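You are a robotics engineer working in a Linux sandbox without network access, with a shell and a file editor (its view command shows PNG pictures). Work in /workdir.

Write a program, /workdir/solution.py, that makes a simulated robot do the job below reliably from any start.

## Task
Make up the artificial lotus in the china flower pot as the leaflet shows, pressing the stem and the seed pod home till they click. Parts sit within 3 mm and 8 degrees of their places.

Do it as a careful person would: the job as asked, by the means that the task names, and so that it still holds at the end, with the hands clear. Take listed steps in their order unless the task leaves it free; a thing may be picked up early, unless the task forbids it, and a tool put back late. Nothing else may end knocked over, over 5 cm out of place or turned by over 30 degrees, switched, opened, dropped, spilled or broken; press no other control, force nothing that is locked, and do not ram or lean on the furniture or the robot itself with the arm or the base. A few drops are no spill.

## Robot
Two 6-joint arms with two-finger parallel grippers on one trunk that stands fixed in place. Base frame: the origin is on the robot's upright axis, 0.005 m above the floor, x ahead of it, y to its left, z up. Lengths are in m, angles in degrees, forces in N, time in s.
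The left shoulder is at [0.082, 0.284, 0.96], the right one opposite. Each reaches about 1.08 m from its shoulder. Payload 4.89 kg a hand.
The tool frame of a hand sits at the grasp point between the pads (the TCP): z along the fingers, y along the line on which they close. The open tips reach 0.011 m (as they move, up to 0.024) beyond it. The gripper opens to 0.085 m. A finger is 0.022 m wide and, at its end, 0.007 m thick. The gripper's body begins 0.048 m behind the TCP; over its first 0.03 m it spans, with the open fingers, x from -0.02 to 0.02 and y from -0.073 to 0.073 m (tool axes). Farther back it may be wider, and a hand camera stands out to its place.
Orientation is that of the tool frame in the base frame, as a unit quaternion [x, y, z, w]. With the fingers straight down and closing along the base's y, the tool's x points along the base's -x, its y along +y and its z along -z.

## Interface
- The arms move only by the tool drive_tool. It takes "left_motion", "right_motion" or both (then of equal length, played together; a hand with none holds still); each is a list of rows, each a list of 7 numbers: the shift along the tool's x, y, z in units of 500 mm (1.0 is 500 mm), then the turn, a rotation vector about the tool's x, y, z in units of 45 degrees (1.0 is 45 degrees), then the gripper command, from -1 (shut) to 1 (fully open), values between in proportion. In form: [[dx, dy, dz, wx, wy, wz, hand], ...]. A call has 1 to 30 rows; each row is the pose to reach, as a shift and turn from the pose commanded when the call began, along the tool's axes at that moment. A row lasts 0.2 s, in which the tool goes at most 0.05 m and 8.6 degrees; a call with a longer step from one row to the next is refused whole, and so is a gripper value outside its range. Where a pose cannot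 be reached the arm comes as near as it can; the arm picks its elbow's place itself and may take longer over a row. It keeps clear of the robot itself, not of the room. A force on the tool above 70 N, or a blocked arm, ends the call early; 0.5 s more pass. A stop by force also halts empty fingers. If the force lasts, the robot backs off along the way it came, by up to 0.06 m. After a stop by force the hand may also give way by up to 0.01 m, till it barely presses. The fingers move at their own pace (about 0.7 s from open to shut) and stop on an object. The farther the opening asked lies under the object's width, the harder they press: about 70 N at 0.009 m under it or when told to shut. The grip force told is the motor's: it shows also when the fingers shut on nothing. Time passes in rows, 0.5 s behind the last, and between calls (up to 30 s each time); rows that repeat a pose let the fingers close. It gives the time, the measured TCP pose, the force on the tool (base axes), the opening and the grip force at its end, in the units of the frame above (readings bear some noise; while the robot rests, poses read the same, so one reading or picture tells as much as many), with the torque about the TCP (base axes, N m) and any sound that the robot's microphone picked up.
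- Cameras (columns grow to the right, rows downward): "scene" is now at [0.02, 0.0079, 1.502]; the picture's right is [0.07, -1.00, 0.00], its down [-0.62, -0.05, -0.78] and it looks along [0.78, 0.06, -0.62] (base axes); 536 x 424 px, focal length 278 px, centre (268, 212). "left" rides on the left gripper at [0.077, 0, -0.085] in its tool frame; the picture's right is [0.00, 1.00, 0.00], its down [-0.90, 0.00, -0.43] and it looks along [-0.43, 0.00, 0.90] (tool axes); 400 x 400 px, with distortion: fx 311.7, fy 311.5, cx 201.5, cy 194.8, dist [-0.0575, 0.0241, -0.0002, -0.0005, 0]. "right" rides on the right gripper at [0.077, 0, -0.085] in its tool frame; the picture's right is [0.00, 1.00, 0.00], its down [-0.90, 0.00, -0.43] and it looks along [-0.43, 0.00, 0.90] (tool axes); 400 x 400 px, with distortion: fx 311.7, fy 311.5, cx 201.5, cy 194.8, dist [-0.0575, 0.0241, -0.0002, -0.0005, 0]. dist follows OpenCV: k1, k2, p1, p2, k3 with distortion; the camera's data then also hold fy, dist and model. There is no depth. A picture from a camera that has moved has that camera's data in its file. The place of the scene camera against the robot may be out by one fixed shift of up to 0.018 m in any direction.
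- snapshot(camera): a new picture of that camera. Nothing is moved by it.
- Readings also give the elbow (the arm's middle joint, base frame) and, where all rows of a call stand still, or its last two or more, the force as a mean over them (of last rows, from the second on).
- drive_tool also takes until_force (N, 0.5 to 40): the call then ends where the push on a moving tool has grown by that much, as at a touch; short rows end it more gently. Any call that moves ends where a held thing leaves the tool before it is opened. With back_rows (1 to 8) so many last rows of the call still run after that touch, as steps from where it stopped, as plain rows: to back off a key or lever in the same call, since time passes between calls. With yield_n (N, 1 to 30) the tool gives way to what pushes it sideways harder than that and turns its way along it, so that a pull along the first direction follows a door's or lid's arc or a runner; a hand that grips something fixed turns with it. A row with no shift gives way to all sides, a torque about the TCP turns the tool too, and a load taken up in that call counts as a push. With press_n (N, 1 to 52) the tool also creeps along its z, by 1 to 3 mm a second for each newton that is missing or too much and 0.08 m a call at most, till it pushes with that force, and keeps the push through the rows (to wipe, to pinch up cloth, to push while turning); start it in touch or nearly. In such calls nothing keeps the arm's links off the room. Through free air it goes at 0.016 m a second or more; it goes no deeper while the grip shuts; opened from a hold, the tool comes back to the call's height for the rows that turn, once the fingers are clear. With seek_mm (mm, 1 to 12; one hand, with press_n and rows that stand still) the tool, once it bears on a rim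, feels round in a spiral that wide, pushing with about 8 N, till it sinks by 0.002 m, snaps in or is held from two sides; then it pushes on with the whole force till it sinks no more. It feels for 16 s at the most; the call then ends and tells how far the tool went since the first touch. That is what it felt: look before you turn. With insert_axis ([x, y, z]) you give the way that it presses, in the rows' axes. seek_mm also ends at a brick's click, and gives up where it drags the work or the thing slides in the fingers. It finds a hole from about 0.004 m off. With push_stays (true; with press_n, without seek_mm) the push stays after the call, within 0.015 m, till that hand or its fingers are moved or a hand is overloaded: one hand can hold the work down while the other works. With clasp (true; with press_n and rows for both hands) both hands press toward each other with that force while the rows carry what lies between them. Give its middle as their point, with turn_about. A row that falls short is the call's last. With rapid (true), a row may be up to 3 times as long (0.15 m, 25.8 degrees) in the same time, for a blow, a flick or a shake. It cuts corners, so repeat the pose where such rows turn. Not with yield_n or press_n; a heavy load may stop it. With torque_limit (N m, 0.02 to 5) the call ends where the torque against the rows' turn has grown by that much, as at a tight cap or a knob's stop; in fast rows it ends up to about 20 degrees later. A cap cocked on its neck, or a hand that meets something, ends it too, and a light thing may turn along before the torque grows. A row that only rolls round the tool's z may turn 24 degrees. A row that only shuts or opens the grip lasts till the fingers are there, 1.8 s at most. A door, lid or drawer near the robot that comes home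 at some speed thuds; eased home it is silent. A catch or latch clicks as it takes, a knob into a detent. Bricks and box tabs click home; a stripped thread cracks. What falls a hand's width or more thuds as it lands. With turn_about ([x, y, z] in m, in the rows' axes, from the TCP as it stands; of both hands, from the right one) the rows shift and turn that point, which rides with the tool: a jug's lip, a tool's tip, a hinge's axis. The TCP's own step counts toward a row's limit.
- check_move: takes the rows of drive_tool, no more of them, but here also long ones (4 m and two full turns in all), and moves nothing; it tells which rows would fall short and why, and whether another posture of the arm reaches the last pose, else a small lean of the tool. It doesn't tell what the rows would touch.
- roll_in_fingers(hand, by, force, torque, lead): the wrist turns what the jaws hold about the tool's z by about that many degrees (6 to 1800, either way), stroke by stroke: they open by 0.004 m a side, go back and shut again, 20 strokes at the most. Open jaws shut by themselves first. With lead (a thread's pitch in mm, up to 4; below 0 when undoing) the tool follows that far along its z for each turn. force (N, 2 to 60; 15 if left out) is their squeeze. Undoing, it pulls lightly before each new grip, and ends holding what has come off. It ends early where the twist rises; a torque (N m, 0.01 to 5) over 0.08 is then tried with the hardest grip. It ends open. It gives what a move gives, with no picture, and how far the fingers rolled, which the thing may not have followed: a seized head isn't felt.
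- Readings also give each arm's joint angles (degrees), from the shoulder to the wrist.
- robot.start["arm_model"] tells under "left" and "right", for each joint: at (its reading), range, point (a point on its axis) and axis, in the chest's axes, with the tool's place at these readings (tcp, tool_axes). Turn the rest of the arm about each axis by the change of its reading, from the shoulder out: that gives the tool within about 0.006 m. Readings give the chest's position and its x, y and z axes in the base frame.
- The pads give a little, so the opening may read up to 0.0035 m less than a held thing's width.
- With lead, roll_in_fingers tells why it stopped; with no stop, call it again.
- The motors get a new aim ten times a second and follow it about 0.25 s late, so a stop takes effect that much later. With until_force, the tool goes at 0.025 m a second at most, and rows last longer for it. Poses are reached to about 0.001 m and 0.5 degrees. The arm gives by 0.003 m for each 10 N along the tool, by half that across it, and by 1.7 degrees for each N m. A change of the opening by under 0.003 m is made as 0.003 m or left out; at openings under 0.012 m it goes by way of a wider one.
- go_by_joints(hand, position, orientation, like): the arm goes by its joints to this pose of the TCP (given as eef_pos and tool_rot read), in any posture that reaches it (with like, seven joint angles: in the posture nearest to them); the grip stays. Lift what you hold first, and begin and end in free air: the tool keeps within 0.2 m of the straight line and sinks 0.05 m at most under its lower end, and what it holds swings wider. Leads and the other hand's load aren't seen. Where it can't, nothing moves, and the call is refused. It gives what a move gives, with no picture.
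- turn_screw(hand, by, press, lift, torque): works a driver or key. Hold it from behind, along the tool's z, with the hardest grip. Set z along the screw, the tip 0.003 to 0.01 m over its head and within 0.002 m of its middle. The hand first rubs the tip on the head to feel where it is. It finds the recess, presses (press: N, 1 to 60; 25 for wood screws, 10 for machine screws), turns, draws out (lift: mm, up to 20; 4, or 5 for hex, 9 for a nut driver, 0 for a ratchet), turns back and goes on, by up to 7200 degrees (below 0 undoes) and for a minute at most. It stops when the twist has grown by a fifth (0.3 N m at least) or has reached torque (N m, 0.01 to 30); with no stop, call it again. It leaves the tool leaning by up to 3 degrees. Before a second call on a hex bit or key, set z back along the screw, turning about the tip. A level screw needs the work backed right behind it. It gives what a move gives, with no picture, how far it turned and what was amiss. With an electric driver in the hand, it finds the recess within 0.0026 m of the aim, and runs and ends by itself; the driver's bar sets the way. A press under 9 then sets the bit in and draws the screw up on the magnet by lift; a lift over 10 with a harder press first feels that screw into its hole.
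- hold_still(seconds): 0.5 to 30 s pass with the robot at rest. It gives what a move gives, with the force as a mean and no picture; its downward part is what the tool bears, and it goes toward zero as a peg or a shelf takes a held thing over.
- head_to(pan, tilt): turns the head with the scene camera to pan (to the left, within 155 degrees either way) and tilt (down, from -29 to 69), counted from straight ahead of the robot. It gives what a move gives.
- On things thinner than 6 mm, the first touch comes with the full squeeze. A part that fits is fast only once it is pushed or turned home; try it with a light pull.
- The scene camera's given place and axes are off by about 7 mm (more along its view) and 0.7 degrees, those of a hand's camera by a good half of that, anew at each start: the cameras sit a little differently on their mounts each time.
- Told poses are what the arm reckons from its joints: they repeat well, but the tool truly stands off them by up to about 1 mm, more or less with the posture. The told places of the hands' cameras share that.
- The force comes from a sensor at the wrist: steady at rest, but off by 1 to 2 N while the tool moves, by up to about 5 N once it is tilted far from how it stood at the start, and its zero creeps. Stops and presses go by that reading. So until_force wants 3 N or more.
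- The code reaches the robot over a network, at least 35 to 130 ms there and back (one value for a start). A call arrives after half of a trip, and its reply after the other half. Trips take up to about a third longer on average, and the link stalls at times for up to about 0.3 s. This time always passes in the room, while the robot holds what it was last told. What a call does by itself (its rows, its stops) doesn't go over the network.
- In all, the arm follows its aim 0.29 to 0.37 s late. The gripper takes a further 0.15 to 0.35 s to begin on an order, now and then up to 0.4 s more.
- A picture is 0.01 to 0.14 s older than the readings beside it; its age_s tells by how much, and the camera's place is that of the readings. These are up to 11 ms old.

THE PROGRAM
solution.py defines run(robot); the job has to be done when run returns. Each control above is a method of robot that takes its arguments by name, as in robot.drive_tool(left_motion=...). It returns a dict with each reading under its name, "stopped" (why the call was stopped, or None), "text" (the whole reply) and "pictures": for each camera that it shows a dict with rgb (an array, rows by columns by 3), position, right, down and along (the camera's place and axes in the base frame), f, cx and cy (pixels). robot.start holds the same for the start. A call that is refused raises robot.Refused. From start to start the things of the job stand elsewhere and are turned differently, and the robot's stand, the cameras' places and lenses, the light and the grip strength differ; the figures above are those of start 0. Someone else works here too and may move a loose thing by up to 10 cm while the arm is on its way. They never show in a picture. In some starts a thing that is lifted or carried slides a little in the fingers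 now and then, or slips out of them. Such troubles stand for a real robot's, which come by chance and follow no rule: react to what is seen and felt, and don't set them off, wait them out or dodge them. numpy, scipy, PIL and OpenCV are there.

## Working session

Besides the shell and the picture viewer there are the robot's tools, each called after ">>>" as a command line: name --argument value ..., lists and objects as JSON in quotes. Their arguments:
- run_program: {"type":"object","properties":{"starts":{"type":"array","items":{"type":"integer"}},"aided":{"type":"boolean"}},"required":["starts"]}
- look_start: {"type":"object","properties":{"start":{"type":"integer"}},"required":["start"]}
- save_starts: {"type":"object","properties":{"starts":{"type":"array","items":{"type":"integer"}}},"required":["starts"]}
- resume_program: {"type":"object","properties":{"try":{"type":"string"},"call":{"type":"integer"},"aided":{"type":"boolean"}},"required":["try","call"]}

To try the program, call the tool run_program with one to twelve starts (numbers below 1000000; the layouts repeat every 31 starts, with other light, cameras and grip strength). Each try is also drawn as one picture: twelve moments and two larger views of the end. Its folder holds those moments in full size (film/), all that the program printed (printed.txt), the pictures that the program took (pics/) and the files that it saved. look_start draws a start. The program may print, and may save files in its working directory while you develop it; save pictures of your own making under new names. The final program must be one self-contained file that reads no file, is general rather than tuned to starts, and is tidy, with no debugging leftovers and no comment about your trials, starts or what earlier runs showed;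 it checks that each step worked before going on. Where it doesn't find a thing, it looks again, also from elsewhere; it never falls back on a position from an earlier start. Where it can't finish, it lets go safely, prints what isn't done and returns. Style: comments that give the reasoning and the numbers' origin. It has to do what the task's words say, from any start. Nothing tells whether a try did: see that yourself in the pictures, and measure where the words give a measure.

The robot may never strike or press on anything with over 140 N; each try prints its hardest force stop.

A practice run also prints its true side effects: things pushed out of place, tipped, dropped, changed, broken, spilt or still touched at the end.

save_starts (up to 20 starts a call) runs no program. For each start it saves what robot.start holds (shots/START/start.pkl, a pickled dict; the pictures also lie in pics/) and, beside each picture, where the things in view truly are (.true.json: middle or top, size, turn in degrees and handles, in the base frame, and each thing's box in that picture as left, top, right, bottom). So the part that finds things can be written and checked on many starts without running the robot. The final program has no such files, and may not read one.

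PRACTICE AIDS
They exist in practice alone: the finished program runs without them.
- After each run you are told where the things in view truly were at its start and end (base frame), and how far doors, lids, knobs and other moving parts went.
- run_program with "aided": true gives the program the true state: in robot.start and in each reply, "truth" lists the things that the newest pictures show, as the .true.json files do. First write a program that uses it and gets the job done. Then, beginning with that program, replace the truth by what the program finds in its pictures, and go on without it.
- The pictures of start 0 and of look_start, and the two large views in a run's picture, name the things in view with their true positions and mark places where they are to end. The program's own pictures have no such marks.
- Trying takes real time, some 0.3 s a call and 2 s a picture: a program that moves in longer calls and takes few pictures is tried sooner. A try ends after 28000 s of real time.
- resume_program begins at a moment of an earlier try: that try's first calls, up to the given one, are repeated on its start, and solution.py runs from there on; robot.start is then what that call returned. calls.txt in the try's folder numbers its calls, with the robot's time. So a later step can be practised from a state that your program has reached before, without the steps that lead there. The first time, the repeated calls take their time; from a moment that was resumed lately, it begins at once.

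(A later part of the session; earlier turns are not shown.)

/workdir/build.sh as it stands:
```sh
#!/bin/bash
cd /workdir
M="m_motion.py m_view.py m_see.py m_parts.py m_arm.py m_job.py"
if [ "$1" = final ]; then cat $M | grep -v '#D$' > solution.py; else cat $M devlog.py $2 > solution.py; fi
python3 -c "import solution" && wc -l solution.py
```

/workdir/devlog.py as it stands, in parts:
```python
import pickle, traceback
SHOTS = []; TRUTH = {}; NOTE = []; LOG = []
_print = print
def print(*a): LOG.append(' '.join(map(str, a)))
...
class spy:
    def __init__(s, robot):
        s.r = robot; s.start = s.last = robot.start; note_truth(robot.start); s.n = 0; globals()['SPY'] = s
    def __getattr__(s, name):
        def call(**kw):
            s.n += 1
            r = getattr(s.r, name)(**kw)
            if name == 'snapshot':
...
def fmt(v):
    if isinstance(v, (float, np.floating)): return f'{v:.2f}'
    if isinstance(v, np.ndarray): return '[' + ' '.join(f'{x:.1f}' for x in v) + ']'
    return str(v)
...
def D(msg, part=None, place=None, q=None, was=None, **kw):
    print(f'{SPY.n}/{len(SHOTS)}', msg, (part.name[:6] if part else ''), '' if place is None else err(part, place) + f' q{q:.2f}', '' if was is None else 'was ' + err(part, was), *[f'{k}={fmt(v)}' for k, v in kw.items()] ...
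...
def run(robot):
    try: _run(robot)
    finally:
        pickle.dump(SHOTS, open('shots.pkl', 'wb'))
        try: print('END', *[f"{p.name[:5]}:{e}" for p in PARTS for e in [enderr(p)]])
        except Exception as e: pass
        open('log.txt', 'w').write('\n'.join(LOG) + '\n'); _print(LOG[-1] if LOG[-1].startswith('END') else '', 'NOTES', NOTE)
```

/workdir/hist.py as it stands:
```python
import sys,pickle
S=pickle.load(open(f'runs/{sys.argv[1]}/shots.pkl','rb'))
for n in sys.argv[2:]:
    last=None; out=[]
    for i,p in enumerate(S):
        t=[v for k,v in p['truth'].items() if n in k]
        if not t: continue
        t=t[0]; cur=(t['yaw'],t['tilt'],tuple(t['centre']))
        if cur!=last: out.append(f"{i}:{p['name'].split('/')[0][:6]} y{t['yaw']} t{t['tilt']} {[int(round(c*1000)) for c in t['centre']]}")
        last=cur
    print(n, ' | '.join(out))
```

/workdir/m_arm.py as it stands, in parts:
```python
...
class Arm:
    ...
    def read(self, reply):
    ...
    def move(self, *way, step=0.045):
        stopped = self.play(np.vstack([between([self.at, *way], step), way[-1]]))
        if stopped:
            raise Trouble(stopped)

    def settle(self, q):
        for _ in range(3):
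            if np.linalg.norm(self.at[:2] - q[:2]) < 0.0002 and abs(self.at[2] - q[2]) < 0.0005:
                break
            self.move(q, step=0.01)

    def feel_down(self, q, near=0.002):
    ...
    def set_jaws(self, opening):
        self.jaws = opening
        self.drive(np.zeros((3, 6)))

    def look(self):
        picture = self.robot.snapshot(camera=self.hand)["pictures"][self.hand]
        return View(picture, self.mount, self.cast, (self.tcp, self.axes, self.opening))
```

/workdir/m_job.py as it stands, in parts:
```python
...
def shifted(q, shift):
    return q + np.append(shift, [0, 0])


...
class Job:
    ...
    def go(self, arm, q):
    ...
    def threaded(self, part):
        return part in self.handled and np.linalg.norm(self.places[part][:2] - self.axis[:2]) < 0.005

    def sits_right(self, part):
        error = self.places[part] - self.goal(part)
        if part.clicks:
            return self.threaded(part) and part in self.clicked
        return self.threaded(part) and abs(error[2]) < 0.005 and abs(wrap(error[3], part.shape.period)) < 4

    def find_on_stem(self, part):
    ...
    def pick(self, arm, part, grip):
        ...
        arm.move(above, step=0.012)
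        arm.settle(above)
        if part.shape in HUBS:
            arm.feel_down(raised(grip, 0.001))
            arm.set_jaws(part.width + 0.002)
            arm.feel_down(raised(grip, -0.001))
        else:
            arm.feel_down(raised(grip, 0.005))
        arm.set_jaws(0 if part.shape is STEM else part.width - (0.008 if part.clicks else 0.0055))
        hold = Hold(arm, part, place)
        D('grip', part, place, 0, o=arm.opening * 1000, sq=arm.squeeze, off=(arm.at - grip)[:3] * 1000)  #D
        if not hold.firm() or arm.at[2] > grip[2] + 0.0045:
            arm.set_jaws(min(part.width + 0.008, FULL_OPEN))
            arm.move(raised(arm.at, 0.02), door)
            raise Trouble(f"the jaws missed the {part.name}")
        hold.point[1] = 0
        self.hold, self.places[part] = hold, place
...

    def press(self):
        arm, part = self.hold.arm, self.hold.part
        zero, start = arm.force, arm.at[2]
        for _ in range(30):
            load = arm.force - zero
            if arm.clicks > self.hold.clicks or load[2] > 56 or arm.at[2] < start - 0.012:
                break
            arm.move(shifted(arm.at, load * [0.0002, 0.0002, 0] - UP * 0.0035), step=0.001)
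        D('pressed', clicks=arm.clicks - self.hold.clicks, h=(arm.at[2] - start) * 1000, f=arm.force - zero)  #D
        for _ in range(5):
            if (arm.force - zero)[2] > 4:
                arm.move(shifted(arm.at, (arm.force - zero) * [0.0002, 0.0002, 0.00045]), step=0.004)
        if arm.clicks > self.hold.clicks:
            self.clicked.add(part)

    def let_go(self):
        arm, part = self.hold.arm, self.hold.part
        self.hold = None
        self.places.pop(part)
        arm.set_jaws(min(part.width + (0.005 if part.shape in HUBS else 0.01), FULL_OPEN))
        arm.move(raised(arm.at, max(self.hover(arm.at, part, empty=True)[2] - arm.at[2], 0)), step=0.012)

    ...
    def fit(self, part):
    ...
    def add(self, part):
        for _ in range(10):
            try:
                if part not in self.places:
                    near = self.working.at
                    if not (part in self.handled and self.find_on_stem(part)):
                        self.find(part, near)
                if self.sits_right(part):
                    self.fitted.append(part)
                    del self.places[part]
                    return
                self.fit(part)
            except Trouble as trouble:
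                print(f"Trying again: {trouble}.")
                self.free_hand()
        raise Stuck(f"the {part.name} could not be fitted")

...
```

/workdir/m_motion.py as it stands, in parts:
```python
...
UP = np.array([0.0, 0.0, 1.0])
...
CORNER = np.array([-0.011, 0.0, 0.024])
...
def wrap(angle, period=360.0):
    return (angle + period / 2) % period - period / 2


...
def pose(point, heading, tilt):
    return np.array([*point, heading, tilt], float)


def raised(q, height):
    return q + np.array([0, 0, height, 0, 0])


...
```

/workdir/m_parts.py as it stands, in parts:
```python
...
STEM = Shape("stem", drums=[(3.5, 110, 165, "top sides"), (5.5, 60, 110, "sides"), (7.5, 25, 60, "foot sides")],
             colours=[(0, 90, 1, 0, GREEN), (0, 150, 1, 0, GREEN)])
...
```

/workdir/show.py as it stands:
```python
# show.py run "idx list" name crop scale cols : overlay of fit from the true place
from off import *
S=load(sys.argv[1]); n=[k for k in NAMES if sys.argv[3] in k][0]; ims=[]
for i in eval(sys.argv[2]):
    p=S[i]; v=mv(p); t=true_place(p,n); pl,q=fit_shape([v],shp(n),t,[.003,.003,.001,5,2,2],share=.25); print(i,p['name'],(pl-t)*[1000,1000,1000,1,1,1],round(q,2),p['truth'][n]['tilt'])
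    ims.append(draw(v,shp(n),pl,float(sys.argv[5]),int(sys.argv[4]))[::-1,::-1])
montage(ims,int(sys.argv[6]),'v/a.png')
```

```bash
cd /workdir && sed -n 196,212p runs/014_start0/calls.txt | cut -c1-250; python3 hist.py 014_start0 pot calyx large; python3 hist.py 014_start3 calyx small; ls runs/014_start0 runs/014_start0/film; grep -v '^ *$' runs/014_start3/printed.txt | grep -A18 -m1 'plan calyx' | cut -c1-170
```

```text
196 291.0 s drive_tool
197 291.0 s snapshot
198 291.1 s snapshot
199 292.7 s drive_tool
200 293.9 s drive_tool
201 295.0 s drive_tool
202 296.1 s drive_tool
203 302.8 s drive_tool
204 305.0 s drive_tool
205 306.8 s drive_tool
206 308.9 s drive_tool
207 310.4 s drive_tool
208 310.5 s snapshot
209 312.3 s drive_tool
210 312.3 s snapshot
211 314.3 s drive_tool
212 314.3 s snapshot
pot 0:view_f y-81.0 t0 [729, 148, 777] | 31:survey y-81.0 t0 [728, 149, 777] | 67:survey y-81.0 t0 [728, 148, 777]
calyx 0:view_f y-81.0 t0 [817, 269, 745] | 52:measur y-81.0 t0 [803, 251, 983] | 53:pot_mo y-82.0 t0 [729, 145, 983] | 55:survey y-82.0 t0 [728, 145, 905]
large 0:view_f y-81.0 t0 [832, -99, 750] | 64:measur y-101.0 t0 [778, 28, 988] | 65:pot_mo y-101.0 t1 [729, 149, 988] | 67:survey y-101.0 t0 [728, 148, 922] | 103:survey y-102.0 t0 [728, 148, 922]
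calyx 0:view_f y-97.0 t0 [916, 17, 748] | 52:measur y-97.0 t0 [897, 3, 986] | 53:pot_mo y-97.0 t0 [799, -81, 985] | 55:survey y-93.0 t0 [799, -81, 908]
small 0:view_f y-97.0 t0 [895, -199, 759] | 92:measur y-84.0 t3 [879, -179, 998] | 93:pot_mo y-82.0 t3 [800, -77, 996] | 94:measur y-82.0 t3 [800, -77, 997] | 95:survey y-82.0 t0 [799, -77, 955] | 107:survey y-79.0 t0 [799, -77, 955] | 115:survey y-81.0 t0 [799, -78, 955] | 122:measur y-81.0 t0 [799, -79, 955] | 123:survey y-83.0 t0 [799, -78, 955] | 131:survey y-87.0 t0 [799, -78, 955] | 139:survey y-88.0 t0 [799, -78, 955] | 155:survey y-89.0 t0 [799, -78, 955]
runs/014_start0:
calls.txt
film
film.png
pics
printed.txt
shots.pkl
solution.py

runs/014_start0/film:
00_0s.png
01_36s.png
02_60s.png
03_91s.png
04_114s.png
05_152s.png
06_189s.png
07_262s.png
08_307s.png
09_391s.png
10_422s.png
11_476s.png
124/46 plan calyx    hand=left ease=0.48 turn=55.00 tilt=38.00 swing=0.24
130/49 axis by leaf collar  [-0.3 -0.2 -1.4 0.0 0.0 0.0] t0 q0.83 
130/49 axis by tip  [-0.3 0.0 -1.4 0.0 0.0 0.0] t0 q0.81 
133/51 hover calyx [-0.7 -0.6 -1.2 0.4 0.0 0.0] t0 q1.00 
135/52 close calyx [-0.5 -0.5 -1.2 0.4 0.0 0.0] t0 q0.98 
140/52 grip calyx [-0.5 -0.5 -1.2 0.4 0.0 0.0] t0 q0.00  o=16.00 sq=16.80 off=[-0.2 0.2 0.2]
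143/53 held calyx [-0.1 -0.2 -1.8 0.5 -0.5 -0.6] t0 q1.00 was [0.4 -0.3 -1.6 0.2 0.0 -0.3] t0 calm=1.00
145/54 scene    best=1.00 here=1.00
146/55 held calyx [-0.2 0.1 -1.1 0.5 -0.9 -0.8] t0 q0.73 was [0.1 0.1 -0.7 0.5 0.0 -0.3] t0 calm=0.62
152/55 down    h=-0.81
160/58 CHECK calyx [-0.3 -0.0 -1.1 0.4 0.0 0.0] t0 q0.76  off=[0.2 -0.3 -0.4] turn=3.88
171/62 found large  [0.6 0.8 -0.2 0.0 0.0 0.0] t0 q0.95 
171/62 plan large petal ring    hand=right ease=0.78 turn=55.00 tilt=38.00 swing=9.45
177/65 axis by calyx  [0.3 0.4 -1.4 0.0 0.0 0.0] t0 q0.63 
177/65 axis by tip  [0.1 0.1 -0.7 0.0 0.0 0.0] t0 q0.49 
180/67 hover large  [0.4 -0.0 -0.3 0.1 0.0 0.0] t0 q1.00 
182/68 close large  [0.2 0.1 -0.5 0.2 0.0 0.0] t0 q1.00 
190/68 grip large  [0.2 0.1 -0.5 0.2 0.0 0.0] t0 q0.00  o=15.70 sq=19.50 off=[0.1 0.4 0.5]
193/69 held large  [0.3 0.7 -1.1 0.2 1.1 -0.7] t0 q0.89 was [0.5 0.7 0.3 0.4 0.1 -0.2] t0 calm=0.70
```

```bash
cd /workdir && python3 - <<'E'
s=open('devlog.py').read()
s=s.replace("""                s.last = r
""","""                s.last = r
                h = 'left' if 'left_motion' in kw else 'right'
                tc = np.array(r[h + '_eef_pos']) + Rotation.from_quat(r[h + '_tool_rot']).apply(CORNER)
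                CALLS.append(f"{s.n} {'/'.join(f.name for f in traceback.extract_stack()[-6:-2] if f.name != 'play')} at={fmt(tc * 1000)} f={fmt(np.array(r[h + '_contact_force']))} m={fmt(np.array(r[h + '_moment']) * 100)} o={r[h + '_opening'] * 1000:.1f} {'STOP' if r['stopped'] else ''}")
""")
s=s.replace("LOG = []\n","LOG = []; CALLS = []\n")
s=s.replace("open('log.txt', 'w')","open('forces.txt', 'w').write('\\n'.join(CALLS) + '\\n'); open('log.txt', 'w')")
open('devlog.py','w').write(s)
E
cat > ex7.py <<'E'
def run(robot):
    robot = spy(robot)
    arm = Arm(robot, 'right'); Arm(robot, 'left'); arm.jaws = 0.016 - 0.0055
    def T(m):
        robot.snapshot(camera='scene'); arm.look()
        _print(m, fmt(arm.at[:3] * 1000), fmt(arm.force), [(TRUTH[n]['yaw'], TRUTH[n]['tilt'], TRUTH[n]['centre']) for n in ('china flower pot', 'leaf collar', 'large petal ring')])
    T('start')
    robot.hold_still(seconds=3); T('wait')
    arm.set_jaws(0.021); T('open')
    arm.move(raised(arm.at, 0.05), step=0.012); T('up')
    robot.hold_still(seconds=3); T('wait')
E
./build.sh dev ex7.py
```

```text
1141 solution.py
```

>>> resume_program --try "014_start0" --call 204 --aided true

```text
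start 0: the program ran to its end; ended at 316 s after 14 calls; force stops 0; side effects: none; picture: runs/015_start0/film.png
truly, at the start (base frame, m): china flower pot middle [0.729, 0.148, 0.777], turned -81.0 degrees; leaf collar middle [0.634, 0.407, 0.749], turned -73.0 degrees; lotus calyx middle [0.817, 0.269, 0.745], turned -81.0 degrees; large petal ring middle [0.832, -0.099, 0.75], turned -81.0 degrees; middle petal ring middle [0.698, -0.011, 0.755], turned -81.0 degrees; small petal ring middle [0.854, 0.056, 0.756], turned -81.0 degrees; lotus stem middle [0.785, 0.379, 0.828], turned -81.0 degrees; lotus seed pod middle [0.65, 0.268, 0.753], turned -81.0 degrees; dark grey work board middle [0.749, 0.151, 0.75], turned -81.0 degrees
truly, at the end (base frame, m): china flower pot middle [0.728, 0.148, 0.777], turned -81.0 degrees; leaf collar middle [0.728, 0.148, 0.859], turned -87.0 degrees; lotus calyx middle [0.728, 0.145, 0.905], turned -82.0 degrees; large petal ring middle [0.728, 0.148, 0.922], turned -101.0 degrees; middle petal ring middle [0.698, -0.011, 0.755], turned -81.0 degrees; small petal ring middle [0.854, 0.056, 0.756], turned -81.0 degrees; lotus stem middle [0.728, 0.148, 0.873], turned -81.0 degrees; lotus seed pod middle [0.65, 0.268, 0.753], turned -81.0 degrees; dark grey work board middle [0.749, 0.151, 0.75], turned -81.0 degrees; lotus leaflet middle [1.028, 0.216, 0.863], turned -79.0 degrees; teal pyjama shorts middle [0.81, 0.256, 0.631], its own corners (two of the hem, then the upper outer ends) [[0.519, 0.524, 0.634], [0.634, -0.1, 0.634], [1.084, 0.104, 0.634], [1.012, 0.491, 0.639]], the middle of its top edge [1.048, 0.3, 0.63], 100% lying open; pressing board middle [0.812, 0.256, 0.625], turned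 -80.0 degrees
start [727.6 146.9 916.1] [0.2 1.8 1.0] [(-81.0, 0, [0.728, 0.148, 0.777]), (-87.0, 0, [0.728, 0.148, 0.859]), (-101.0, 1, [0.728, 0.148, 0.922])]
wait [727.6 146.9 916.1] [0.2 1.8 1.0] [(-81.0, 0, [0.728, 0.148, 0.777]), (-87.0, 0, [0.728, 0.148, 0.859]), (-101.0, 1, [0.728, 0.148, 0.922])]
open [727.4 146.9 916.3] [0.3 1.6 0.6] [(-81.0, 0, [0.728, 0.148, 0.777]), (-87.0, 0, [0.728, 0.148, 0.859]), (-101.0, 0, [0.728, 0.148, 0.922])]
up [727.4 146.7 965.9] [0.2 1.6 -0.8] [(-81.0, 0, [0.728, 0.148, 0.777]), (-87.0, 0, [0.728, 0.148, 0.859]), (-101.0, 0, [0.728, 0.148, 0.922])]
wait [727.4 146.7 965.9] [0.2 1.6 -0.8] [(-81.0, 0, [0.728, 0.148, 0.777]), (-87.0, 0, [0.728, 0.148, 0.859]), (-101.0, 0, [0.728, 0.148, 0.922])]
```

```bash
cd /workdir && cat > ex7.py <<'E'
def run(robot):
    robot = spy(robot)
    arm = Arm(robot, 'right'); Arm(robot, 'left'); arm.jaws = 0.016 - 0.0055
    def T(m):
        robot.snapshot(camera='scene')
        _print(m, fmt(arm.at[:3] * 1000), fmt(arm.force), [(TRUTH[n]['yaw'], TRUTH[n]['tilt'], TRUTH[n]['centre']) for n in ('leaf collar', 'large petal ring')])
    T('start'); q = arm.at.copy()
    for z in (2, 4, 6, 8, 12, 20, 30, 40, 45, 48, 50):
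        arm.move(raised(q, -z / 1000), step=0.0015); T(z)
E
./build.sh dev ex7.py
```

```text
1139 solution.py
```

>>> resume_program --try "014_start0" --call 202 --aided true

```text
start 0: the program ran to its end; ended at 315 s after 23 calls; force stops 0; side effects: lotus large is still touched; picture: runs/016_start0/film.png
truly, at the start (base frame, m): china flower pot middle [0.729, 0.148, 0.777], turned -81.0 degrees; leaf collar middle [0.634, 0.407, 0.749], turned -73.0 degrees; lotus calyx middle [0.817, 0.269, 0.745], turned -81.0 degrees; large petal ring middle [0.832, -0.099, 0.75], turned -81.0 degrees; middle petal ring middle [0.698, -0.011, 0.755], turned -81.0 degrees; small petal ring middle [0.854, 0.056, 0.756], turned -81.0 degrees; lotus stem middle [0.785, 0.379, 0.828], turned -81.0 degrees; lotus seed pod middle [0.65, 0.268, 0.753], turned -81.0 degrees; dark grey work board middle [0.749, 0.151, 0.75], turned -81.0 degrees
truly, at the end (base frame, m): china flower pot middle [0.728, 0.148, 0.777], turned -81.0 degrees; leaf collar middle [0.728, 0.148, 0.859], turned -87.0 degrees; lotus calyx middle [0.728, 0.145, 0.905], turned -82.0 degrees; large petal ring middle [0.729, 0.148, 0.923], turned -101.0 degrees; middle petal ring middle [0.698, -0.011, 0.755], turned -81.0 degrees; small petal ring middle [0.854, 0.056, 0.756], turned -81.0 degrees; lotus stem middle [0.728, 0.148, 0.873], turned -81.0 degrees; lotus seed pod middle [0.65, 0.268, 0.753], turned -81.0 degrees; dark grey work board middle [0.749, 0.151, 0.75], turned -81.0 degrees; lotus leaflet middle [1.028, 0.216, 0.863], turned -79.0 degrees; teal pyjama shorts middle [0.81, 0.256, 0.631], its own corners (two of the hem, then the upper outer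 ends) [[0.519, 0.524, 0.634], [0.634, -0.1, 0.634], [1.084, 0.104, 0.634], [1.012, 0.491, 0.639]], the middle of its top edge [1.048, 0.3, 0.63], 100% lying open; pressing board middle [0.812, 0.256, 0.625], turned -80.0 degrees
start [728.0 146.9 966.9] [0.0 1.8 -0.3] [(-82.0, 0, [0.729, 0.149, 0.859]), (-101.0, 1, [0.729, 0.148, 0.973])]
2 [727.2 146.4 964.7] [0.4 1.4 -0.4] [(-82.0, 0, [0.729, 0.149, 0.859]), (-101.0, 1, [0.728, 0.148, 0.971])]
4 [728.5 147.7 962.9] [0.0 1.4 -0.3] [(-82.0, 0, [0.729, 0.149, 0.859]), (-101.0, 1, [0.729, 0.149, 0.969])]
6 [727.9 146.6 961.4] [0.2 1.8 0.2] [(-82.0, 0, [0.729, 0.149, 0.859]), (-101.0, 1, [0.729, 0.148, 0.967])]
8 [727.9 146.5 958.5] [0.3 1.9 0.6] [(-82.0, 0, [0.729, 0.148, 0.859]), (-101.0, 1, [0.729, 0.148, 0.965])]
12 [727.7 147.6 955.3] [0.3 1.8 0.1] [(-82.0, 0, [0.729, 0.149, 0.859]), (-101.0, 1, [0.729, 0.149, 0.961])]
20 [727.7 146.9 946.4] [0.1 1.5 0.1] [(-82.0, 0, [0.729, 0.149, 0.859]), (-101.0, 1, [0.729, 0.148, 0.953])]
30 [727.9 146.8 937.6] [0.3 1.6 -0.4] [(-87.0, 0, [0.728, 0.148, 0.859]), (-101.0, 1, [0.729, 0.148, 0.944])]
40 [728.1 146.8 927.0] [0.4 1.5 -0.3] [(-87.0, 0, [0.728, 0.148, 0.859]), (-101.0, 1, [0.729, 0.148, 0.933])]
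45 [727.9 147.1 921.6] [-0.2 2.1 0.4] [(-87.0, 0, [0.728, 0.148, 0.859]), (-101.0, 1, [0.729, 0.148, 0.928])]
48 [727.8 146.6 919.0] [0.1 1.7 0.1] [(-87.0, 0, [0.728, 0.148, 0.859]), (-101.0, 1, [0.729, 0.148, 0.925])]
50 [728.2 147.3 916.9] [-1.0 2.1 -0.1] [(-87.0, 0, [0.728, 0.148, 0.859]), (-101.0, 1, [0.729, 0.148, 0.923])]
```

```bash
cd /workdir && python3 show.py 014_start0 "[55,58,60,67,69,70]" leaf 130 1.5 3
```

```text
55 survey/find_on_stem [-0.38 -0.63  0.25  0.41  0.08  0.17] 0.68 0
58 survey/locate_axis [-0.71 -0.8  -0.35  0.15 -0.03 -1.09] 0.53 0
60 view_from/survey [-0.53 -1.18 -0.43  0.32  0.32 -0.24] 0.73 0
67 survey/find_on_stem [-1.7  -0.83 -0.21  0.26 -0.21 -0.56] 0.14 0
69 view_from/survey [-1.28 -1.    0.23 -2.98 -0.18 -0.47] 0.22 0
70 survey/locate_axis [ 0.91  0.29  0.12 -2.55  1.07  0.21] 0.2 0
```

View /workdir/v/a.png

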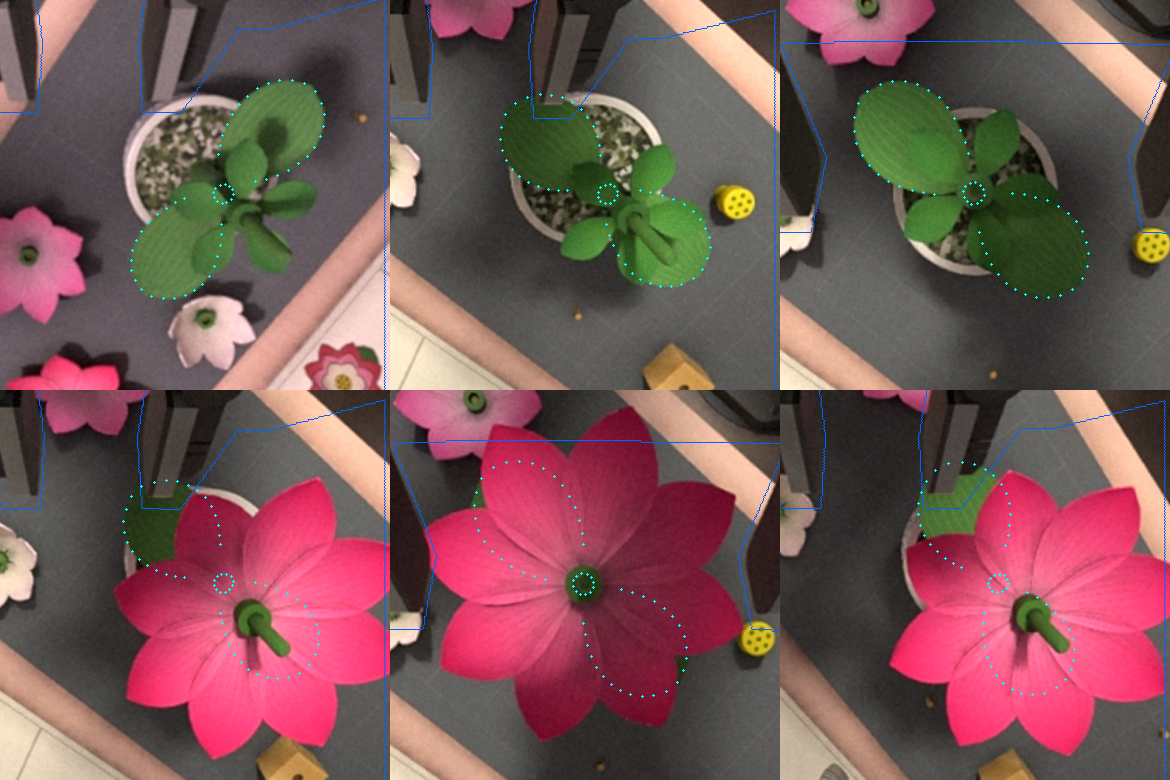

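```bash
cd /workdir && cat > ex7.py <<'E'
def run(robot):
    robot = spy(robot)
    arm = Arm(robot, 'right'); Arm(robot, 'left'); arm.jaws = 0.016 - 0.0055
    def T(m):
        robot.snapshot(camera='scene')
        _print(m, fmt(arm.force), *[(TRUTH[n]['yaw'], TRUTH[n]['centre'][:2]) for n in ('leaf collar', 'china flower pot')], TRUTH['lotus calyx']['yaw'] if 'lotus calyx' in TRUTH else '')
    q = arm.at.copy()
    for z in (20, 23, 26, 30, 45, 10, 45, 10, 45):
        arm.move(raised(q, -z / 1000), step=0.0015); T(z)
    for dx, dy in ((1.5, 0), (0, 1.5), (-1.5, 0), (0, -1.5), (0, 0)):
        arm.move(shifted(q, np.array([dx, dy, -15]) / 1000), shifted(q, np.array([dx, dy, -45]) / 1000), step=0.0015); T((dx, dy))
E
./build.sh dev ex7.py
```

```text
1141 solution.py
```

>>> resume_program --try "014_start0" --call 202 --aided true

```text
start 0: the program ran to its end; ended at 381 s after 33 calls; force stops 0; side effects: lotus large is still touched; picture: runs/017_start0/film.png
truly, at the start (base frame, m): china flower pot middle [0.729, 0.148, 0.777], turned -81.0 degrees; leaf collar middle [0.634, 0.407, 0.749], turned -73.0 degrees; lotus calyx middle [0.817, 0.269, 0.745], turned -81.0 degrees; large petal ring middle [0.832, -0.099, 0.75], turned -81.0 degrees; middle petal ring middle [0.698, -0.011, 0.755], turned -81.0 degrees; small petal ring middle [0.854, 0.056, 0.756], turned -81.0 degrees; lotus stem middle [0.785, 0.379, 0.828], turned -81.0 degrees; lotus seed pod middle [0.65, 0.268, 0.753], turned -81.0 degrees; dark grey work board middle [0.749, 0.151, 0.75], turned -81.0 degrees
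truly, at the end (base frame, m): china flower pot middle [0.728, 0.147, 0.777], turned -81.0 degrees; leaf collar middle [0.728, 0.147, 0.859], turned -88.0 degrees; lotus calyx middle [0.729, 0.144, 0.905], turned -82.0 degrees; large petal ring middle [0.728, 0.148, 0.928], turned -102.0 degrees; middle petal ring middle [0.698, -0.011, 0.755], turned -81.0 degrees; small petal ring middle [0.854, 0.056, 0.756], turned -81.0 degrees; lotus stem middle [0.728, 0.147, 0.873], turned -81.0 degrees; lotus seed pod middle [0.65, 0.268, 0.753], turned -81.0 degrees; dark grey work board middle [0.749, 0.151, 0.75], turned -81.0 degrees; lotus leaflet middle [1.028, 0.216, 0.863], turned -79.0 degrees; teal pyjama shorts middle [0.81, 0.256, 0.631], its own corners (two of the hem, then the upper outer ends) [[0.519, 0.524, 0.634], [0.634, -0.1, 0.634], [1.084, 0.104, 0.634], [1.012, 0.491, 0.639]], the middle of its top edge [1.048, 0.3, 0.63], 100% lying open; pressing board middle [0.812, 0.256, 0.625], turned -80.0 degrees
20 [0.3 1.7 -0.2] (-82.0, [0.729, 0.148]) (-81.0, [0.728, 0.148]) -82.0
23 [-0.2 1.7 -0.2] (-82.0, [0.729, 0.148]) (-81.0, [0.728, 0.148]) -82.0
26 [0.2 2.4 0.1] (-82.0, [0.729, 0.149]) (-81.0, [0.728, 0.148]) -82.0
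30 [0.2 1.7 0.0] (-82.0, [0.729, 0.149]) (-81.0, [0.728, 0.148]) -82.0
45 [0.5 1.6 -0.2] (-82.0, [0.729, 0.149]) (-81.0, [0.728, 0.148]) -82.0
10 [0.4 1.3 -0.7] (-88.0, [0.728, 0.148]) (-81.0, [0.728, 0.148]) -82.0
45 [0.3 1.7 -0.5] (-88.0, [0.728, 0.148]) (-81.0, [0.728, 0.148]) -82.0
10 [0.4 1.4 -0.8] (-88.0, [0.728, 0.148]) (-81.0, [0.728, 0.148]) -82.0
45 [-0.1 1.4 0.1] (-88.0, [0.728, 0.148]) (-81.0, [0.728, 0.148]) -82.0
(1.5, 0) [0.3 1.9 -0.3] (-88.0, [0.73, 0.148]) (-81.0, [0.73, 0.148]) -82.0
(0, 1.5) [0.7 0.4 0.1] (-89.0, [0.729, 0.149]) (-81.0, [0.729, 0.149]) -82.0
(-1.5, 0) [0.7 1.5 -0.3] (-88.0, [0.727, 0.148]) (-81.0, [0.728, 0.149]) -82.0
(0, -1.5) [-0.1 1.7 0.4] (-88.0, [0.728, 0.146]) (-81.0, [0.728, 0.147]) -82.0
(0, 0) [0.0 1.2 0.4] (-88.0, [0.728, 0.147]) (-81.0, [0.728, 0.147]) -82.0
```

```bash
cd /workdir && python3 - <<'E'
s=open('m_job.py').read()
s=s.replace("""        if part.clicks:
            return self.threaded(part) and part in self.clicked
        return self.threaded(part) and abs(error[2]) < 0.005 and abs(wrap(error[3], part.shape.period)) < 4
""","""        if part in self.clicked or part.shape is STEM:
            return self.threaded(part) and part in self.clicked
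        return self.threaded(part) and abs(error[2]) < 0.005 and abs(wrap(error[3], part.shape.period)) < 3
""")
old=s[s.index("    def press(self):"):s.index("    def let_go(self):")]
s=s.replace(old,'''    def press(self, arm, clicks):
        zero, start = arm.force, arm.at
        for _ in range(30):
            load = arm.force - zero
            if arm.clicks > clicks or load[2] > 54 or arm.at[2] < start[2] - 0.012:
                break
            arm.move(pose([*(start[:2] + 0.0002 * load[:2]), arm.at[2] - 0.0035], *arm.at[3:]), step=0.001)
        D('pressed', clicks=arm.clicks - clicks, h=(arm.at - start)[:3] * 1000, f=arm.force - zero)  #D
        for _ in range(5):
            if (arm.force - zero)[2] > 4:
                arm.move(shifted(arm.at, (arm.force - zero) * [0.0002, 0.0002, 0.00045]), step=0.004)

    def press_from_above(self, part):
        arm, seated = self.handled[part]
        top = pose(self.places.pop(part)[:3] + UP * part.height, *seated[3:])
        clicks, arm.jaws = arm.clicks, 0.0
        self.go(arm, raised(top, 0.02))
        arm.move(raised(top, 0.006), step=0.005)
        arm.settle(raised(top, 0.006))
        if arm.feel_down(top):
            self.press(arm, clicks)
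        arm.move(raised(arm.at, 0.025), step=0.008)
        if arm.clicks > clicks:
            self.clicked.add(part)

''')
s=s.replace("""        arm, part = self.hold.arm, self.hold.part
        self.hold = None
""","""        arm, part = self.hold.arm, self.hold.part
        if arm.clicks > self.hold.clicks and part.clicks:
            self.clicked.add(part)
        self.hold = None
""")
s=s.replace("""        if part.clicks:
            self.press()
""","""        if part.shape is STEM:
            self.press(arm, self.hold.clicks)
""")
s=s.replace("""                if self.sits_right(part):
                    self.fitted.append(part)
                    del self.places[part]
                    return
                self.fit(part)
""","""                if not self.sits_right(part):
                    self.fit(part)
                elif part.clicks and part not in self.clicked:
                    self.press_from_above(part)
                else:
                    self.fitted.append(part)
                    del self.places[part]
                    return
""")
s=s.replace("part.width - (0.008 if part.clicks else 0.0055))","part.width - 0.0055)")
open('m_job.py','w').write(s)
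E
./build.sh
```

```text
1145 solution.py
```

>>> run_program --starts '[3,11,12,13,14,15,16,17]' --aided true

```text
start 3: the program ran to its end; ended at 552 s after 372 calls; force stops 0; side effects: none; picture: runs/018_start3/film.png
truly, at the start (base frame, m): china flower pot middle [0.799, -0.077, 0.779], turned -97.0 degrees; leaf collar middle [0.776, 0.198, 0.752], turned -89.0 degrees; lotus calyx middle [0.916, 0.017, 0.748], turned -97.0 degrees; large petal ring middle [0.796, -0.434, 0.753], turned -171.0 degrees; middle petal ring middle [0.727, -0.222, 0.758], turned -97.0 degrees; small petal ring middle [0.895, -0.199, 0.759], turned -97.0 degrees; lotus stem middle [0.914, 0.131, 0.83], turned -97.0 degrees; lotus seed pod middle [0.755, 0.06, 0.756], turned -97.0 degrees; dark grey work board middle [0.819, -0.079, 0.752], turned -97.0 degrees
truly, at the end (base frame, m): china flower pot middle [0.799, -0.077, 0.779], turned -97.0 degrees; leaf collar middle [0.799, -0.078, 0.862], turned -96.0 degrees; large petal ring middle [0.799, -0.078, 0.925], turned -161.0 degrees; middle petal ring middle [0.799, -0.08, 0.942], turned -97.0 degrees; small petal ring middle [0.799, -0.077, 0.955], turned -81.0 degrees; lotus seed pod middle [0.799, -0.077, 0.964], turned -97.0 degrees
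END stem:0.0/0 leaf :1.0/1 calyx:0.5/1 large:1.0/1 middl:0.5/1 small:0.0/1 seed :0.0/0 NOTES []

start 11: the program ran to its end; ended at 534 s after 366 calls; force stops 0; side effects: none; picture: runs/018_start11/film.png
truly, at the start (base frame, m): china flower pot middle [0.801, 0.047, 0.791], turned -90.0 degrees; leaf collar middle [0.747, 0.317, 0.763], turned -82.0 degrees; lotus calyx middle [0.906, 0.153, 0.759], turned -90.0 degrees; large petal ring middle [0.864, -0.213, 0.764], turned -90.0 degrees; middle petal ring middle [0.745, -0.105, 0.769], turned -90.0 degrees; small petal ring middle [0.91, -0.064, 0.77], turned -90.0 degrees; lotus stem middle [0.892, 0.267, 0.842], turned -90.0 degrees; lotus seed pod middle [0.742, 0.177, 0.767], turned -90.0 degrees; dark grey work board middle [0.821, 0.047, 0.764], turned -90.0 degrees
truly, at the end (base frame, m): china flower pot middle [0.801, 0.047, 0.791], turned -90.0 degrees; leaf collar middle [0.8, 0.047, 0.873], turned -90.0 degrees; large petal ring middle [0.8, 0.047, 0.936], turned -110.0 degrees; middle petal ring middle [0.801, 0.044, 0.953], turned -91.0 degrees; small petal ring middle [0.8, 0.047, 0.966], turned -75.0 degrees; lotus seed pod middle [0.801, 0.047, 0.976], turned -90.0 degrees
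END stem:0.0/0 leaf :1.0/0 calyx:0.7/-2 large:1.0/0 middl:0.4/0 small:1.0/0 seed :1.0/0 NOTES []

start 12: the program ran to its end; ended at 501 s after 343 calls; force stops 0; side effects: none; picture: runs/018_start12/film.png
truly, at the start (base frame, m): china flower pot middle [0.796, -0.023, 0.774], turned -90.0 degrees; leaf collar middle [0.743, 0.247, 0.746], turned -82.0 degrees; lotus calyx middle [0.901, 0.082, 0.743], turned -90.0 degrees; large petal ring middle [0.859, -0.284, 0.748], turned -90.0 degrees; middle petal ring middle [0.74, -0.175, 0.753], turned -90.0 degrees; small petal ring middle [0.905, -0.134, 0.754], turned -90.0 degrees; lotus stem middle [0.887, 0.196, 0.825], turned -90.0 degrees; lotus seed pod middle [0.737, 0.107, 0.751], turned -90.0 degrees; dark grey work board middle [0.816, -0.023, 0.747], turned -90.0 degrees
truly, at the end (base frame, m): china flower pot middle [0.796, -0.023, 0.774], turned -90.0 degrees; leaf collar middle [0.795, -0.023, 0.857], turned -97.0 degrees; large petal ring middle [0.795, -0.024, 0.92], turned -110.0 degrees; middle petal ring middle [0.796, -0.026, 0.937], turned -91.0 degrees; small petal ring middle [0.796, -0.023, 0.95], turned -75.0 degrees; lotus seed pod middle [0.796, -0.023, 0.959], turned -91.0 degrees
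END stem:0.0/0 leaf :1.0/-7 calyx:1.3/-1 large:1.4/0 middl:1.1/0 small:1.0/0 seed :0.0/-1 NOTES []

start 13: the program ran to its end; ended at 500 s after 340 calls; force stops 0; side effects: none; picture: runs/018_start13/film.png
truly, at the start (base frame, m): china flower pot middle [0.751, 0.092, 0.772], turned -77.0 degrees; leaf collar middle [0.635, 0.342, 0.745], turned -69.0 degrees; lotus calyx middle [0.828, 0.22, 0.741], turned -77.0 degrees; large petal ring middle [0.881, -0.236, 0.746], turned 61.0 degrees; middle petal ring middle [0.733, -0.069, 0.751], turned -77.0 degrees; small petal ring middle [0.883, 0.01, 0.752], turned -77.0 degrees; lotus stem middle [0.788, 0.327, 0.823], turned -77.0 degrees; lotus seed pod middle [0.662, 0.204, 0.749], turned -77.0 degrees; dark grey work board middle [0.77, 0.096, 0.745], turned -77.0 degrees
truly, at the end (base frame, m): china flower pot middle [0.751, 0.092, 0.772], turned -77.0 degrees; leaf collar middle [0.751, 0.092, 0.855], turned -77.0 degrees; large petal ring middle [0.751, 0.092, 0.918], turned 83.0 degrees; middle petal ring middle [0.752, 0.089, 0.935], turned -78.0 degrees; small petal ring middle [0.751, 0.092, 0.948], turned -62.0 degrees; lotus stem middle [0.751, 0.092, 0.868], turned -77.0 degrees; lotus seed pod middle [0.751, 0.092, 0.957], turned -76.0 degrees
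END stem:0.0/0 leaf :0.0/0 calyx:0.4/0 large:0.0/0 middl:0.6/0 small:1.0/0 seed :0.0/1 NOTES []

start 14: the program ran to its end; ended at 683 s after 474 calls; force stops 0; side effects: none; picture: runs/018_start14/film.png
truly, at the start (base frame, m): china flower pot middle [0.583, -0.441, 0.791], turned -127.0 degrees; leaf collar middle [0.703, -0.194, 0.763], turned -119.0 degrees; lotus calyx middle [0.731, -0.421, 0.759], turned -127.0 degrees; large petal ring middle [0.477, -0.687, 0.765], turned -127.0 degrees; middle petal ring middle [0.446, -0.529, 0.769], turned -127.0 degrees; small petal ring middle [0.603, -0.596, 0.771], turned -127.0 degrees; lotus stem middle [0.788, -0.321, 0.842], turned -127.0 degrees; lotus seed pod middle [0.614, -0.302, 0.767], turned -127.0 degrees; dark grey work board middle [0.599, -0.454, 0.764], turned -127.0 degrees; lotus leaflet middle [0.796, -0.68, 0.877], turned -128.0 degrees
truly, at the end (base frame, m): china flower pot middle [0.582, -0.441, 0.791], turned -126.0 degrees; leaf collar middle [0.582, -0.44, 0.873], turned -128.0 degrees; large petal ring middle [0.582, -0.44, 0.936], turned -147.0 degrees; middle petal ring middle [0.581, -0.442, 0.953], turned -128.0 degrees; small petal ring middle [0.581, -0.441, 0.966], turned -112.0 degrees; lotus seed pod middle [0.582, -0.441, 0.976], turned -127.0 degrees; dark grey work board middle [0.599, -0.454, 0.764], turned -127.0 degrees; lotus leaflet middle [0.796, -0.68, 0.877], turned -128.0 degrees
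END stem:0.0/-1 leaf :1.0/-2 calyx:1.2/-1 large:1.0/-1 middl:1.2/-1 small:1.0/-1 seed :1.0/-1 NOTES ['the stem will not go on']

start 15: the program ran to its end; ended at 531 s after 375 calls; force stops 0; side effects: none; picture: runs/018_start15/film.png
truly, at the start (base frame, m): china flower pot middle [0.845, 0.069, 0.785], turned -81.0 degrees; leaf collar middle [0.749, 0.327, 0.757], turned -73.0 degrees; lotus calyx middle [0.932, 0.191, 0.753], turned -81.0 degrees; large petal ring middle [1.021, -0.246, 0.758], turned -88.0 degrees; middle petal ring middle [0.814, -0.09, 0.763], turned -81.0 degrees; small petal ring middle [0.97, -0.023, 0.764], turned -81.0 degrees; lotus stem middle [0.9, 0.3, 0.836], turned -81.0 degrees; lotus seed pod middle [0.765, 0.188, 0.761], turned -81.0 degrees
truly, at the end (base frame, m): china flower pot middle [0.845, 0.069, 0.785], turned -81.0 degrees; leaf collar middle [0.845, 0.07, 0.867], turned -82.0 degrees; large petal ring middle [0.844, 0.069, 0.93], turned -101.0 degrees; middle petal ring middle [0.845, 0.066, 0.947], turned -83.0 degrees; small petal ring middle [0.844, 0.069, 0.96], turned -66.0 degrees; lotus seed pod middle [0.845, 0.069, 0.97], turned -81.0 degrees
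END stem:0.0/-1 leaf :1.0/-1 calyx:0.8/0 large:1.0/0 middl:0.5/-1 small:1.0/0 seed :1.0/0 NOTES ['heard: thud', 'e held thing left the tool; the commanded pose is now the measured one', 'stopped in row 12 (right hand): the held thing left the tool; the comm']

start 16: the program ran to its end; ended at 460 s after 317 calls; force stops 0; side effects: none; picture: runs/018_start16/film.png
truly, at the start (base frame, m): china flower pot middle [0.842, 0.064, 0.786], turned -87.0 degrees; leaf collar middle [0.774, 0.331, 0.759], turned -79.0 degrees; lotus calyx middle [0.941, 0.175, 0.755], turned -87.0 degrees; large petal ring middle [0.919, -0.193, 0.76], turned -87.0 degrees; middle petal ring middle [0.794, -0.091, 0.765], turned -87.0 degrees; small petal ring middle [0.956, -0.041, 0.766], turned -87.0 degrees; lotus stem middle [0.921, 0.288, 0.837], turned -87.0 degrees; lotus seed pod middle [0.776, 0.191, 0.763], turned -87.0 degrees
truly, at the end (base frame, m): china flower pot middle [0.842, 0.064, 0.786], turned -87.0 degrees; leaf collar middle [0.842, 0.063, 0.869], turned -105.0 degrees; large petal ring middle [0.841, 0.064, 0.932], turned -107.0 degrees; middle petal ring middle [0.842, 0.061, 0.949], turned -88.0 degrees; small petal ring middle [0.841, 0.063, 0.962], turned -71.0 degrees; lotus seed pod middle [0.842, 0.064, 0.971], turned -87.0 degrees
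END stem:0.0/0 leaf :1.0/-18 calyx:0.4/0 large:1.0/0 middl:0.4/0 small:1.7/1 seed :0.0/0 NOTES []

start 17: the program ran to its end; ended at 486 s after 335 calls; force stops 0; side effects: none; picture: runs/018_start17/film.png
truly, at the start (base frame, m): china flower pot middle [0.826, 0.079, 0.79], turned -83.0 degrees; leaf collar middle [0.739, 0.34, 0.762], turned -75.0 degrees; lotus calyx middle [0.917, 0.197, 0.758], turned -83.0 degrees; large petal ring middle [0.922, -0.172, 0.764], turned -83.0 degrees; middle petal ring middle [0.79, -0.079, 0.769], turned -83.0 degrees; small petal ring middle [0.948, -0.017, 0.77], turned -83.0 degrees; lotus stem middle [0.889, 0.308, 0.841], turned -83.0 degrees; lotus seed pod middle [0.751, 0.201, 0.766], turned -83.0 degrees
truly, at the end (base frame, m): china flower pot middle [0.826, 0.079, 0.79], turned -83.0 degrees; leaf collar middle [0.825, 0.079, 0.872], turned -84.0 degrees; large petal ring middle [0.826, 0.079, 0.936], turned -104.0 degrees; middle petal ring middle [0.826, 0.076, 0.952], turned -84.0 degrees; small petal ring middle [0.826, 0.079, 0.965], turned -68.0 degrees; lotus seed pod middle [0.826, 0.079, 0.975], turned -83.0 degrees
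END stem:1.0/0 leaf :1.4/-1 calyx:0.6/0 large:0.0/-1 middl:0.5/0 small:0.0/0 seed :1.0/0 NOTES []
```

```bash
cd /workdir && for s in 12 16; do python3 hist.py 018_start$s leaf pot; grep -n "plan\|CHECK leaf" runs/018_start$s/log.txt | cut -c1-110; done; python3 hist.py 012_start5 leaf; grep -B3 -A28 -m1 'grip stem' runs/018_start14/log.txt | cut -c1-150; python3 hist.py 018_start14 stem
```

```text
leaf 0:view_f y-82.0 t0 [743, 247, 746] | 40:measur y-90.0 t0 [771, 104, 983] | 41:pot_mo y-91.0 t2 [797, -24, 983] | 43:survey y-91.0 t0 [796, -23, 857] | 55:survey y-97.0 t0 [795, -23, 857]
pot 0:view_f y-90.0 t0 [796, -23, 774]
11:47/21 plan stem    hand=left ease=1.78 turn=55.00 tilt=10.00 swing=0.00
21:86/34 plan leaf collar    hand=left ease=0.07 turn=82.72 tilt=38.00 swing=-7.28
31:128/46 CHECK leaf c [0.0 -0.8 0.2 -0.3 0.0 0.0] t0 q0.81  off=[0.5 0.1 0.9] turn=-0.76
32:128/46 plan calyx    hand=left ease=0.48 turn=55.00 tilt=38.00 swing=-0.26
44:172/60 plan large petal ring    hand=right ease=0.78 turn=60.00 tilt=38.00 swing=-20.24
55:211/72 plan middle petal ring    hand=right ease=1.18 turn=55.00 tilt=38.00 swing=-0.50
66:248/84 plan small petal ring    hand=right ease=0.83 turn=57.44 tilt=38.00 swing=17.56
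77:284/96 plan seed pod    hand=left ease=1.05 turn=55.00 tilt=36.00 swing=-0.18
leaf 0:view_f y-79.0 t0 [774, 331, 759] | 39:measur y-87.0 t0 [810, 190, 997] | 40:pot_mo y-87.0 t0 [841, 64, 996] | 42:survey y-87.0 t0 [842, 64, 869] | 54:survey y-105.0 t0 [842, 63, 869]
pot 0:view_f y-87.0 t0 [842, 64, 786]
12:43/20 plan stem    hand=left ease=1.20 turn=55.00 tilt=10.00 swing=0.00
22:88/33 plan leaf collar    hand=left ease=0.07 turn=82.61 tilt=38.00 swing=-7.39
32:129/45 CHECK leaf c [-0.4 -0.4 -0.9 -0.3 0.0 0.0] t0 q0.78  off=[0.4 0.6 -0.6] turn=-0.83
33:129/45 plan calyx    hand=left ease=0.48 turn=55.00 tilt=38.00 swing=0.67
44:165/57 plan large petal ring    hand=right ease=0.78 turn=60.00 tilt=38.00 swing=-19.22
55:205/69 plan middle petal ring    hand=right ease=1.18 turn=55.00 tilt=38.00 swing=-0.62
66:243/81 plan small petal ring    hand=right ease=0.87 turn=59.64 tilt=38.00 swing=15.36
77:279/93 plan seed pod    hand=left ease=0.52 turn=40.00 tilt=28.00 swing=0.98
leaf 0:view_f y-75.0 t0 [672, 375, 750] | 36:measur y-75.0 t1 [674, 378, 795] | 37:measur y-90.0 t0 [758, 114, 984] | 38:survey y-90.0 t0 [759, 114, 860] | 78:survey y-90.0 t0 [758, 114, 860] | 88:survey y-90.0 t0 [758, 113, 860]
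47/21 plan stem    hand=right ease=0.90 turn=55.00 tilt=10.00 swing=0.00
53/24 axis by pot  [-0.2 -0.8 0.3 0.0 0.0 0.0] t0 q0.99 
60/28 hover stem [-0.2 -0.7 -0.3 0.0 0.0 0.0] t0 q0.86 
66/28 grip stem [0.1 -0.7 -0.0 0.0 0.0 0.0] t0 q0.00  o=6.90 sq=91.50 off=[0.7 0.2 -0.2]
69/29 held stem [0.4 -0.0 -0.2 0.0 -0.1 -0.2] t0 q0.87 was [-1.2 -0.4 -0.3 0.0 -0.1 0.1] t0 calm=0.83
71/30 scene    best=0.98 here=0.98
72/31 held stem [-12.4 -3.0 -0.7 0.0 -1.5 5.1] t0 q0.81 was [-0.0 -0.5 -0.1 0.0 -0.1 0.0] t0 calm=0.50
78/31 down    h=22.70
80/32 held stem [-5.4 -0.3 -1.0 0.0 -0.0 0.3] t5 q0.76 was [-5.4 0.2 -1.3 0.0 0.2 0.5] t5 calm=0.73
86/32 down    h=22.63
88/33 held stem [-5.0 0.4 -1.8 0.0 0.2 0.3] t5 q0.76 was [-5.0 0.3 -1.3 0.0 0.3 0.4] t5 calm=0.76
94/33 down    h=22.52
96/34 held stem [-5.0 -0.5 -1.2 0.0 -0.0 0.3] t5 q0.65 was [-4.9 -0.1 -1.3 0.0 0.2 0.4] t5 calm=0.62
102/34 down    h=23.61
104/35 held stem [-4.7 -0.5 -1.4 0.0 -0.0 -0.1] t5 q0.76 was [-4.8 -0.6 -1.2 0.0 -0.0 0.1] t5 calm=0.68
110/35 down    h=23.24
112/36 held stem [-4.9 -0.7 -2.3 0.0 -0.4 0.0] t5 q0.79 was [-4.8 -0.8 -1.7 0.0 -0.5 0.0] t5 calm=0.74
118/36 down    h=22.33
120/37 held stem [-5.7 -0.9 -2.0 0.0 -0.1 0.2] t5 q0.82 was [-5.1 -0.7 -1.4 0.0 -0.3 -0.0] t5 calm=0.73
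126/37 down    h=21.78
128/38 held stem [-5.4 0.3 -3.1 0.0 0.1 -0.2] t5 q0.79 was [-5.9 0.4 -2.3 0.0 0.3 0.1] t5 calm=0.73
133/38 down    h=21.76
135/39 held stem [-5.1 -0.2 -2.3 0.0 0.2 -0.1] t5 q0.76 was [-5.2 0.3 -2.2 0.0 0.3 0.2] t5 calm=0.67
141/39 down    h=22.93
143/40 held stem [-5.0 -0.6 -2.5 0.0 -0.1 0.2] t5 q0.65 was [-5.3 -1.2 -2.1 0.0 -0.2 0.2] t5 calm=0.64
149/40 down    h=22.95
151/41 held stem [-5.5 -0.4 -2.4 0.0 -0.2 0.3] t5 q0.79 was [-5.7 -0.9 -2.3 0.0 -0.2 0.3] t5 calm=0.76
157/41 down    h=21.69
Trying again: the stem will not go on.
161/42 held stem [5.6 1.2 -3.2 0.0 1.0 -4.2] t5 q0.87 was [-4.7 -1.0 -1.7 0.0 0.0 -0.3] t5 calm=0.67
168/42 down    h=-3.94
176/45 CHECK stem [-204.1 -119.3 45.7 0.0 0.0 0.0] t0 q0.21  off=[1.1 0.4 0.7] turn=-6.08
stem 0:view_f y-127.0 t0 [788, -321, 842] | 28:measur y-127.0 t0 [696, -376, 935] | 29:pot_mo y-127.0 t0 [583, -441, 935] | 31:measur y-127.0 t5 [587, -443, 914] | 32:measur y-127.0 t5 [587, -442, 914] | 33:measur y-127.0 t5 [588, -440, 914] | 34:measur y-127.0 t5 [586, -441, 915] | 35:measur y-128.0 t5 [586, -443, 915] | 36:measur y-128.0 t5 [588, -443, 914] | 37:measur y-128.0 t5 [590, -441, 914] | 38:measur y-128.0 t5 [588, -439, 914] | 39:measur y-128.0 t5 [585, -440, 915] | 40:measur y-128.0 t5 [586, -442, 915] | 41:measur y-127.0 t5 [793, -320, 931] | 42:survey y-127.0 t0 [788, -322, 842] | 53:measur y-128.0 t0 [695, -375, 935] | 54:pot_mo y-127.0 t0 [583, -442, 935] | 56:survey y-127.0 t0 [581, -441, 887] | 63:view_f y-127.0 t2 [585, -440, 888] | 64:pick y-127.0 t2 [586, -440, 888] | 65:measur y-127.0 t0 [582, -440, 887] | 92:survey y-127.0 t0 [582, -441, 887] | 104:survey y-127.0 t0 [582, -440, 887] | 128:survey y-127.0 t0 [582, -441, 887]
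```

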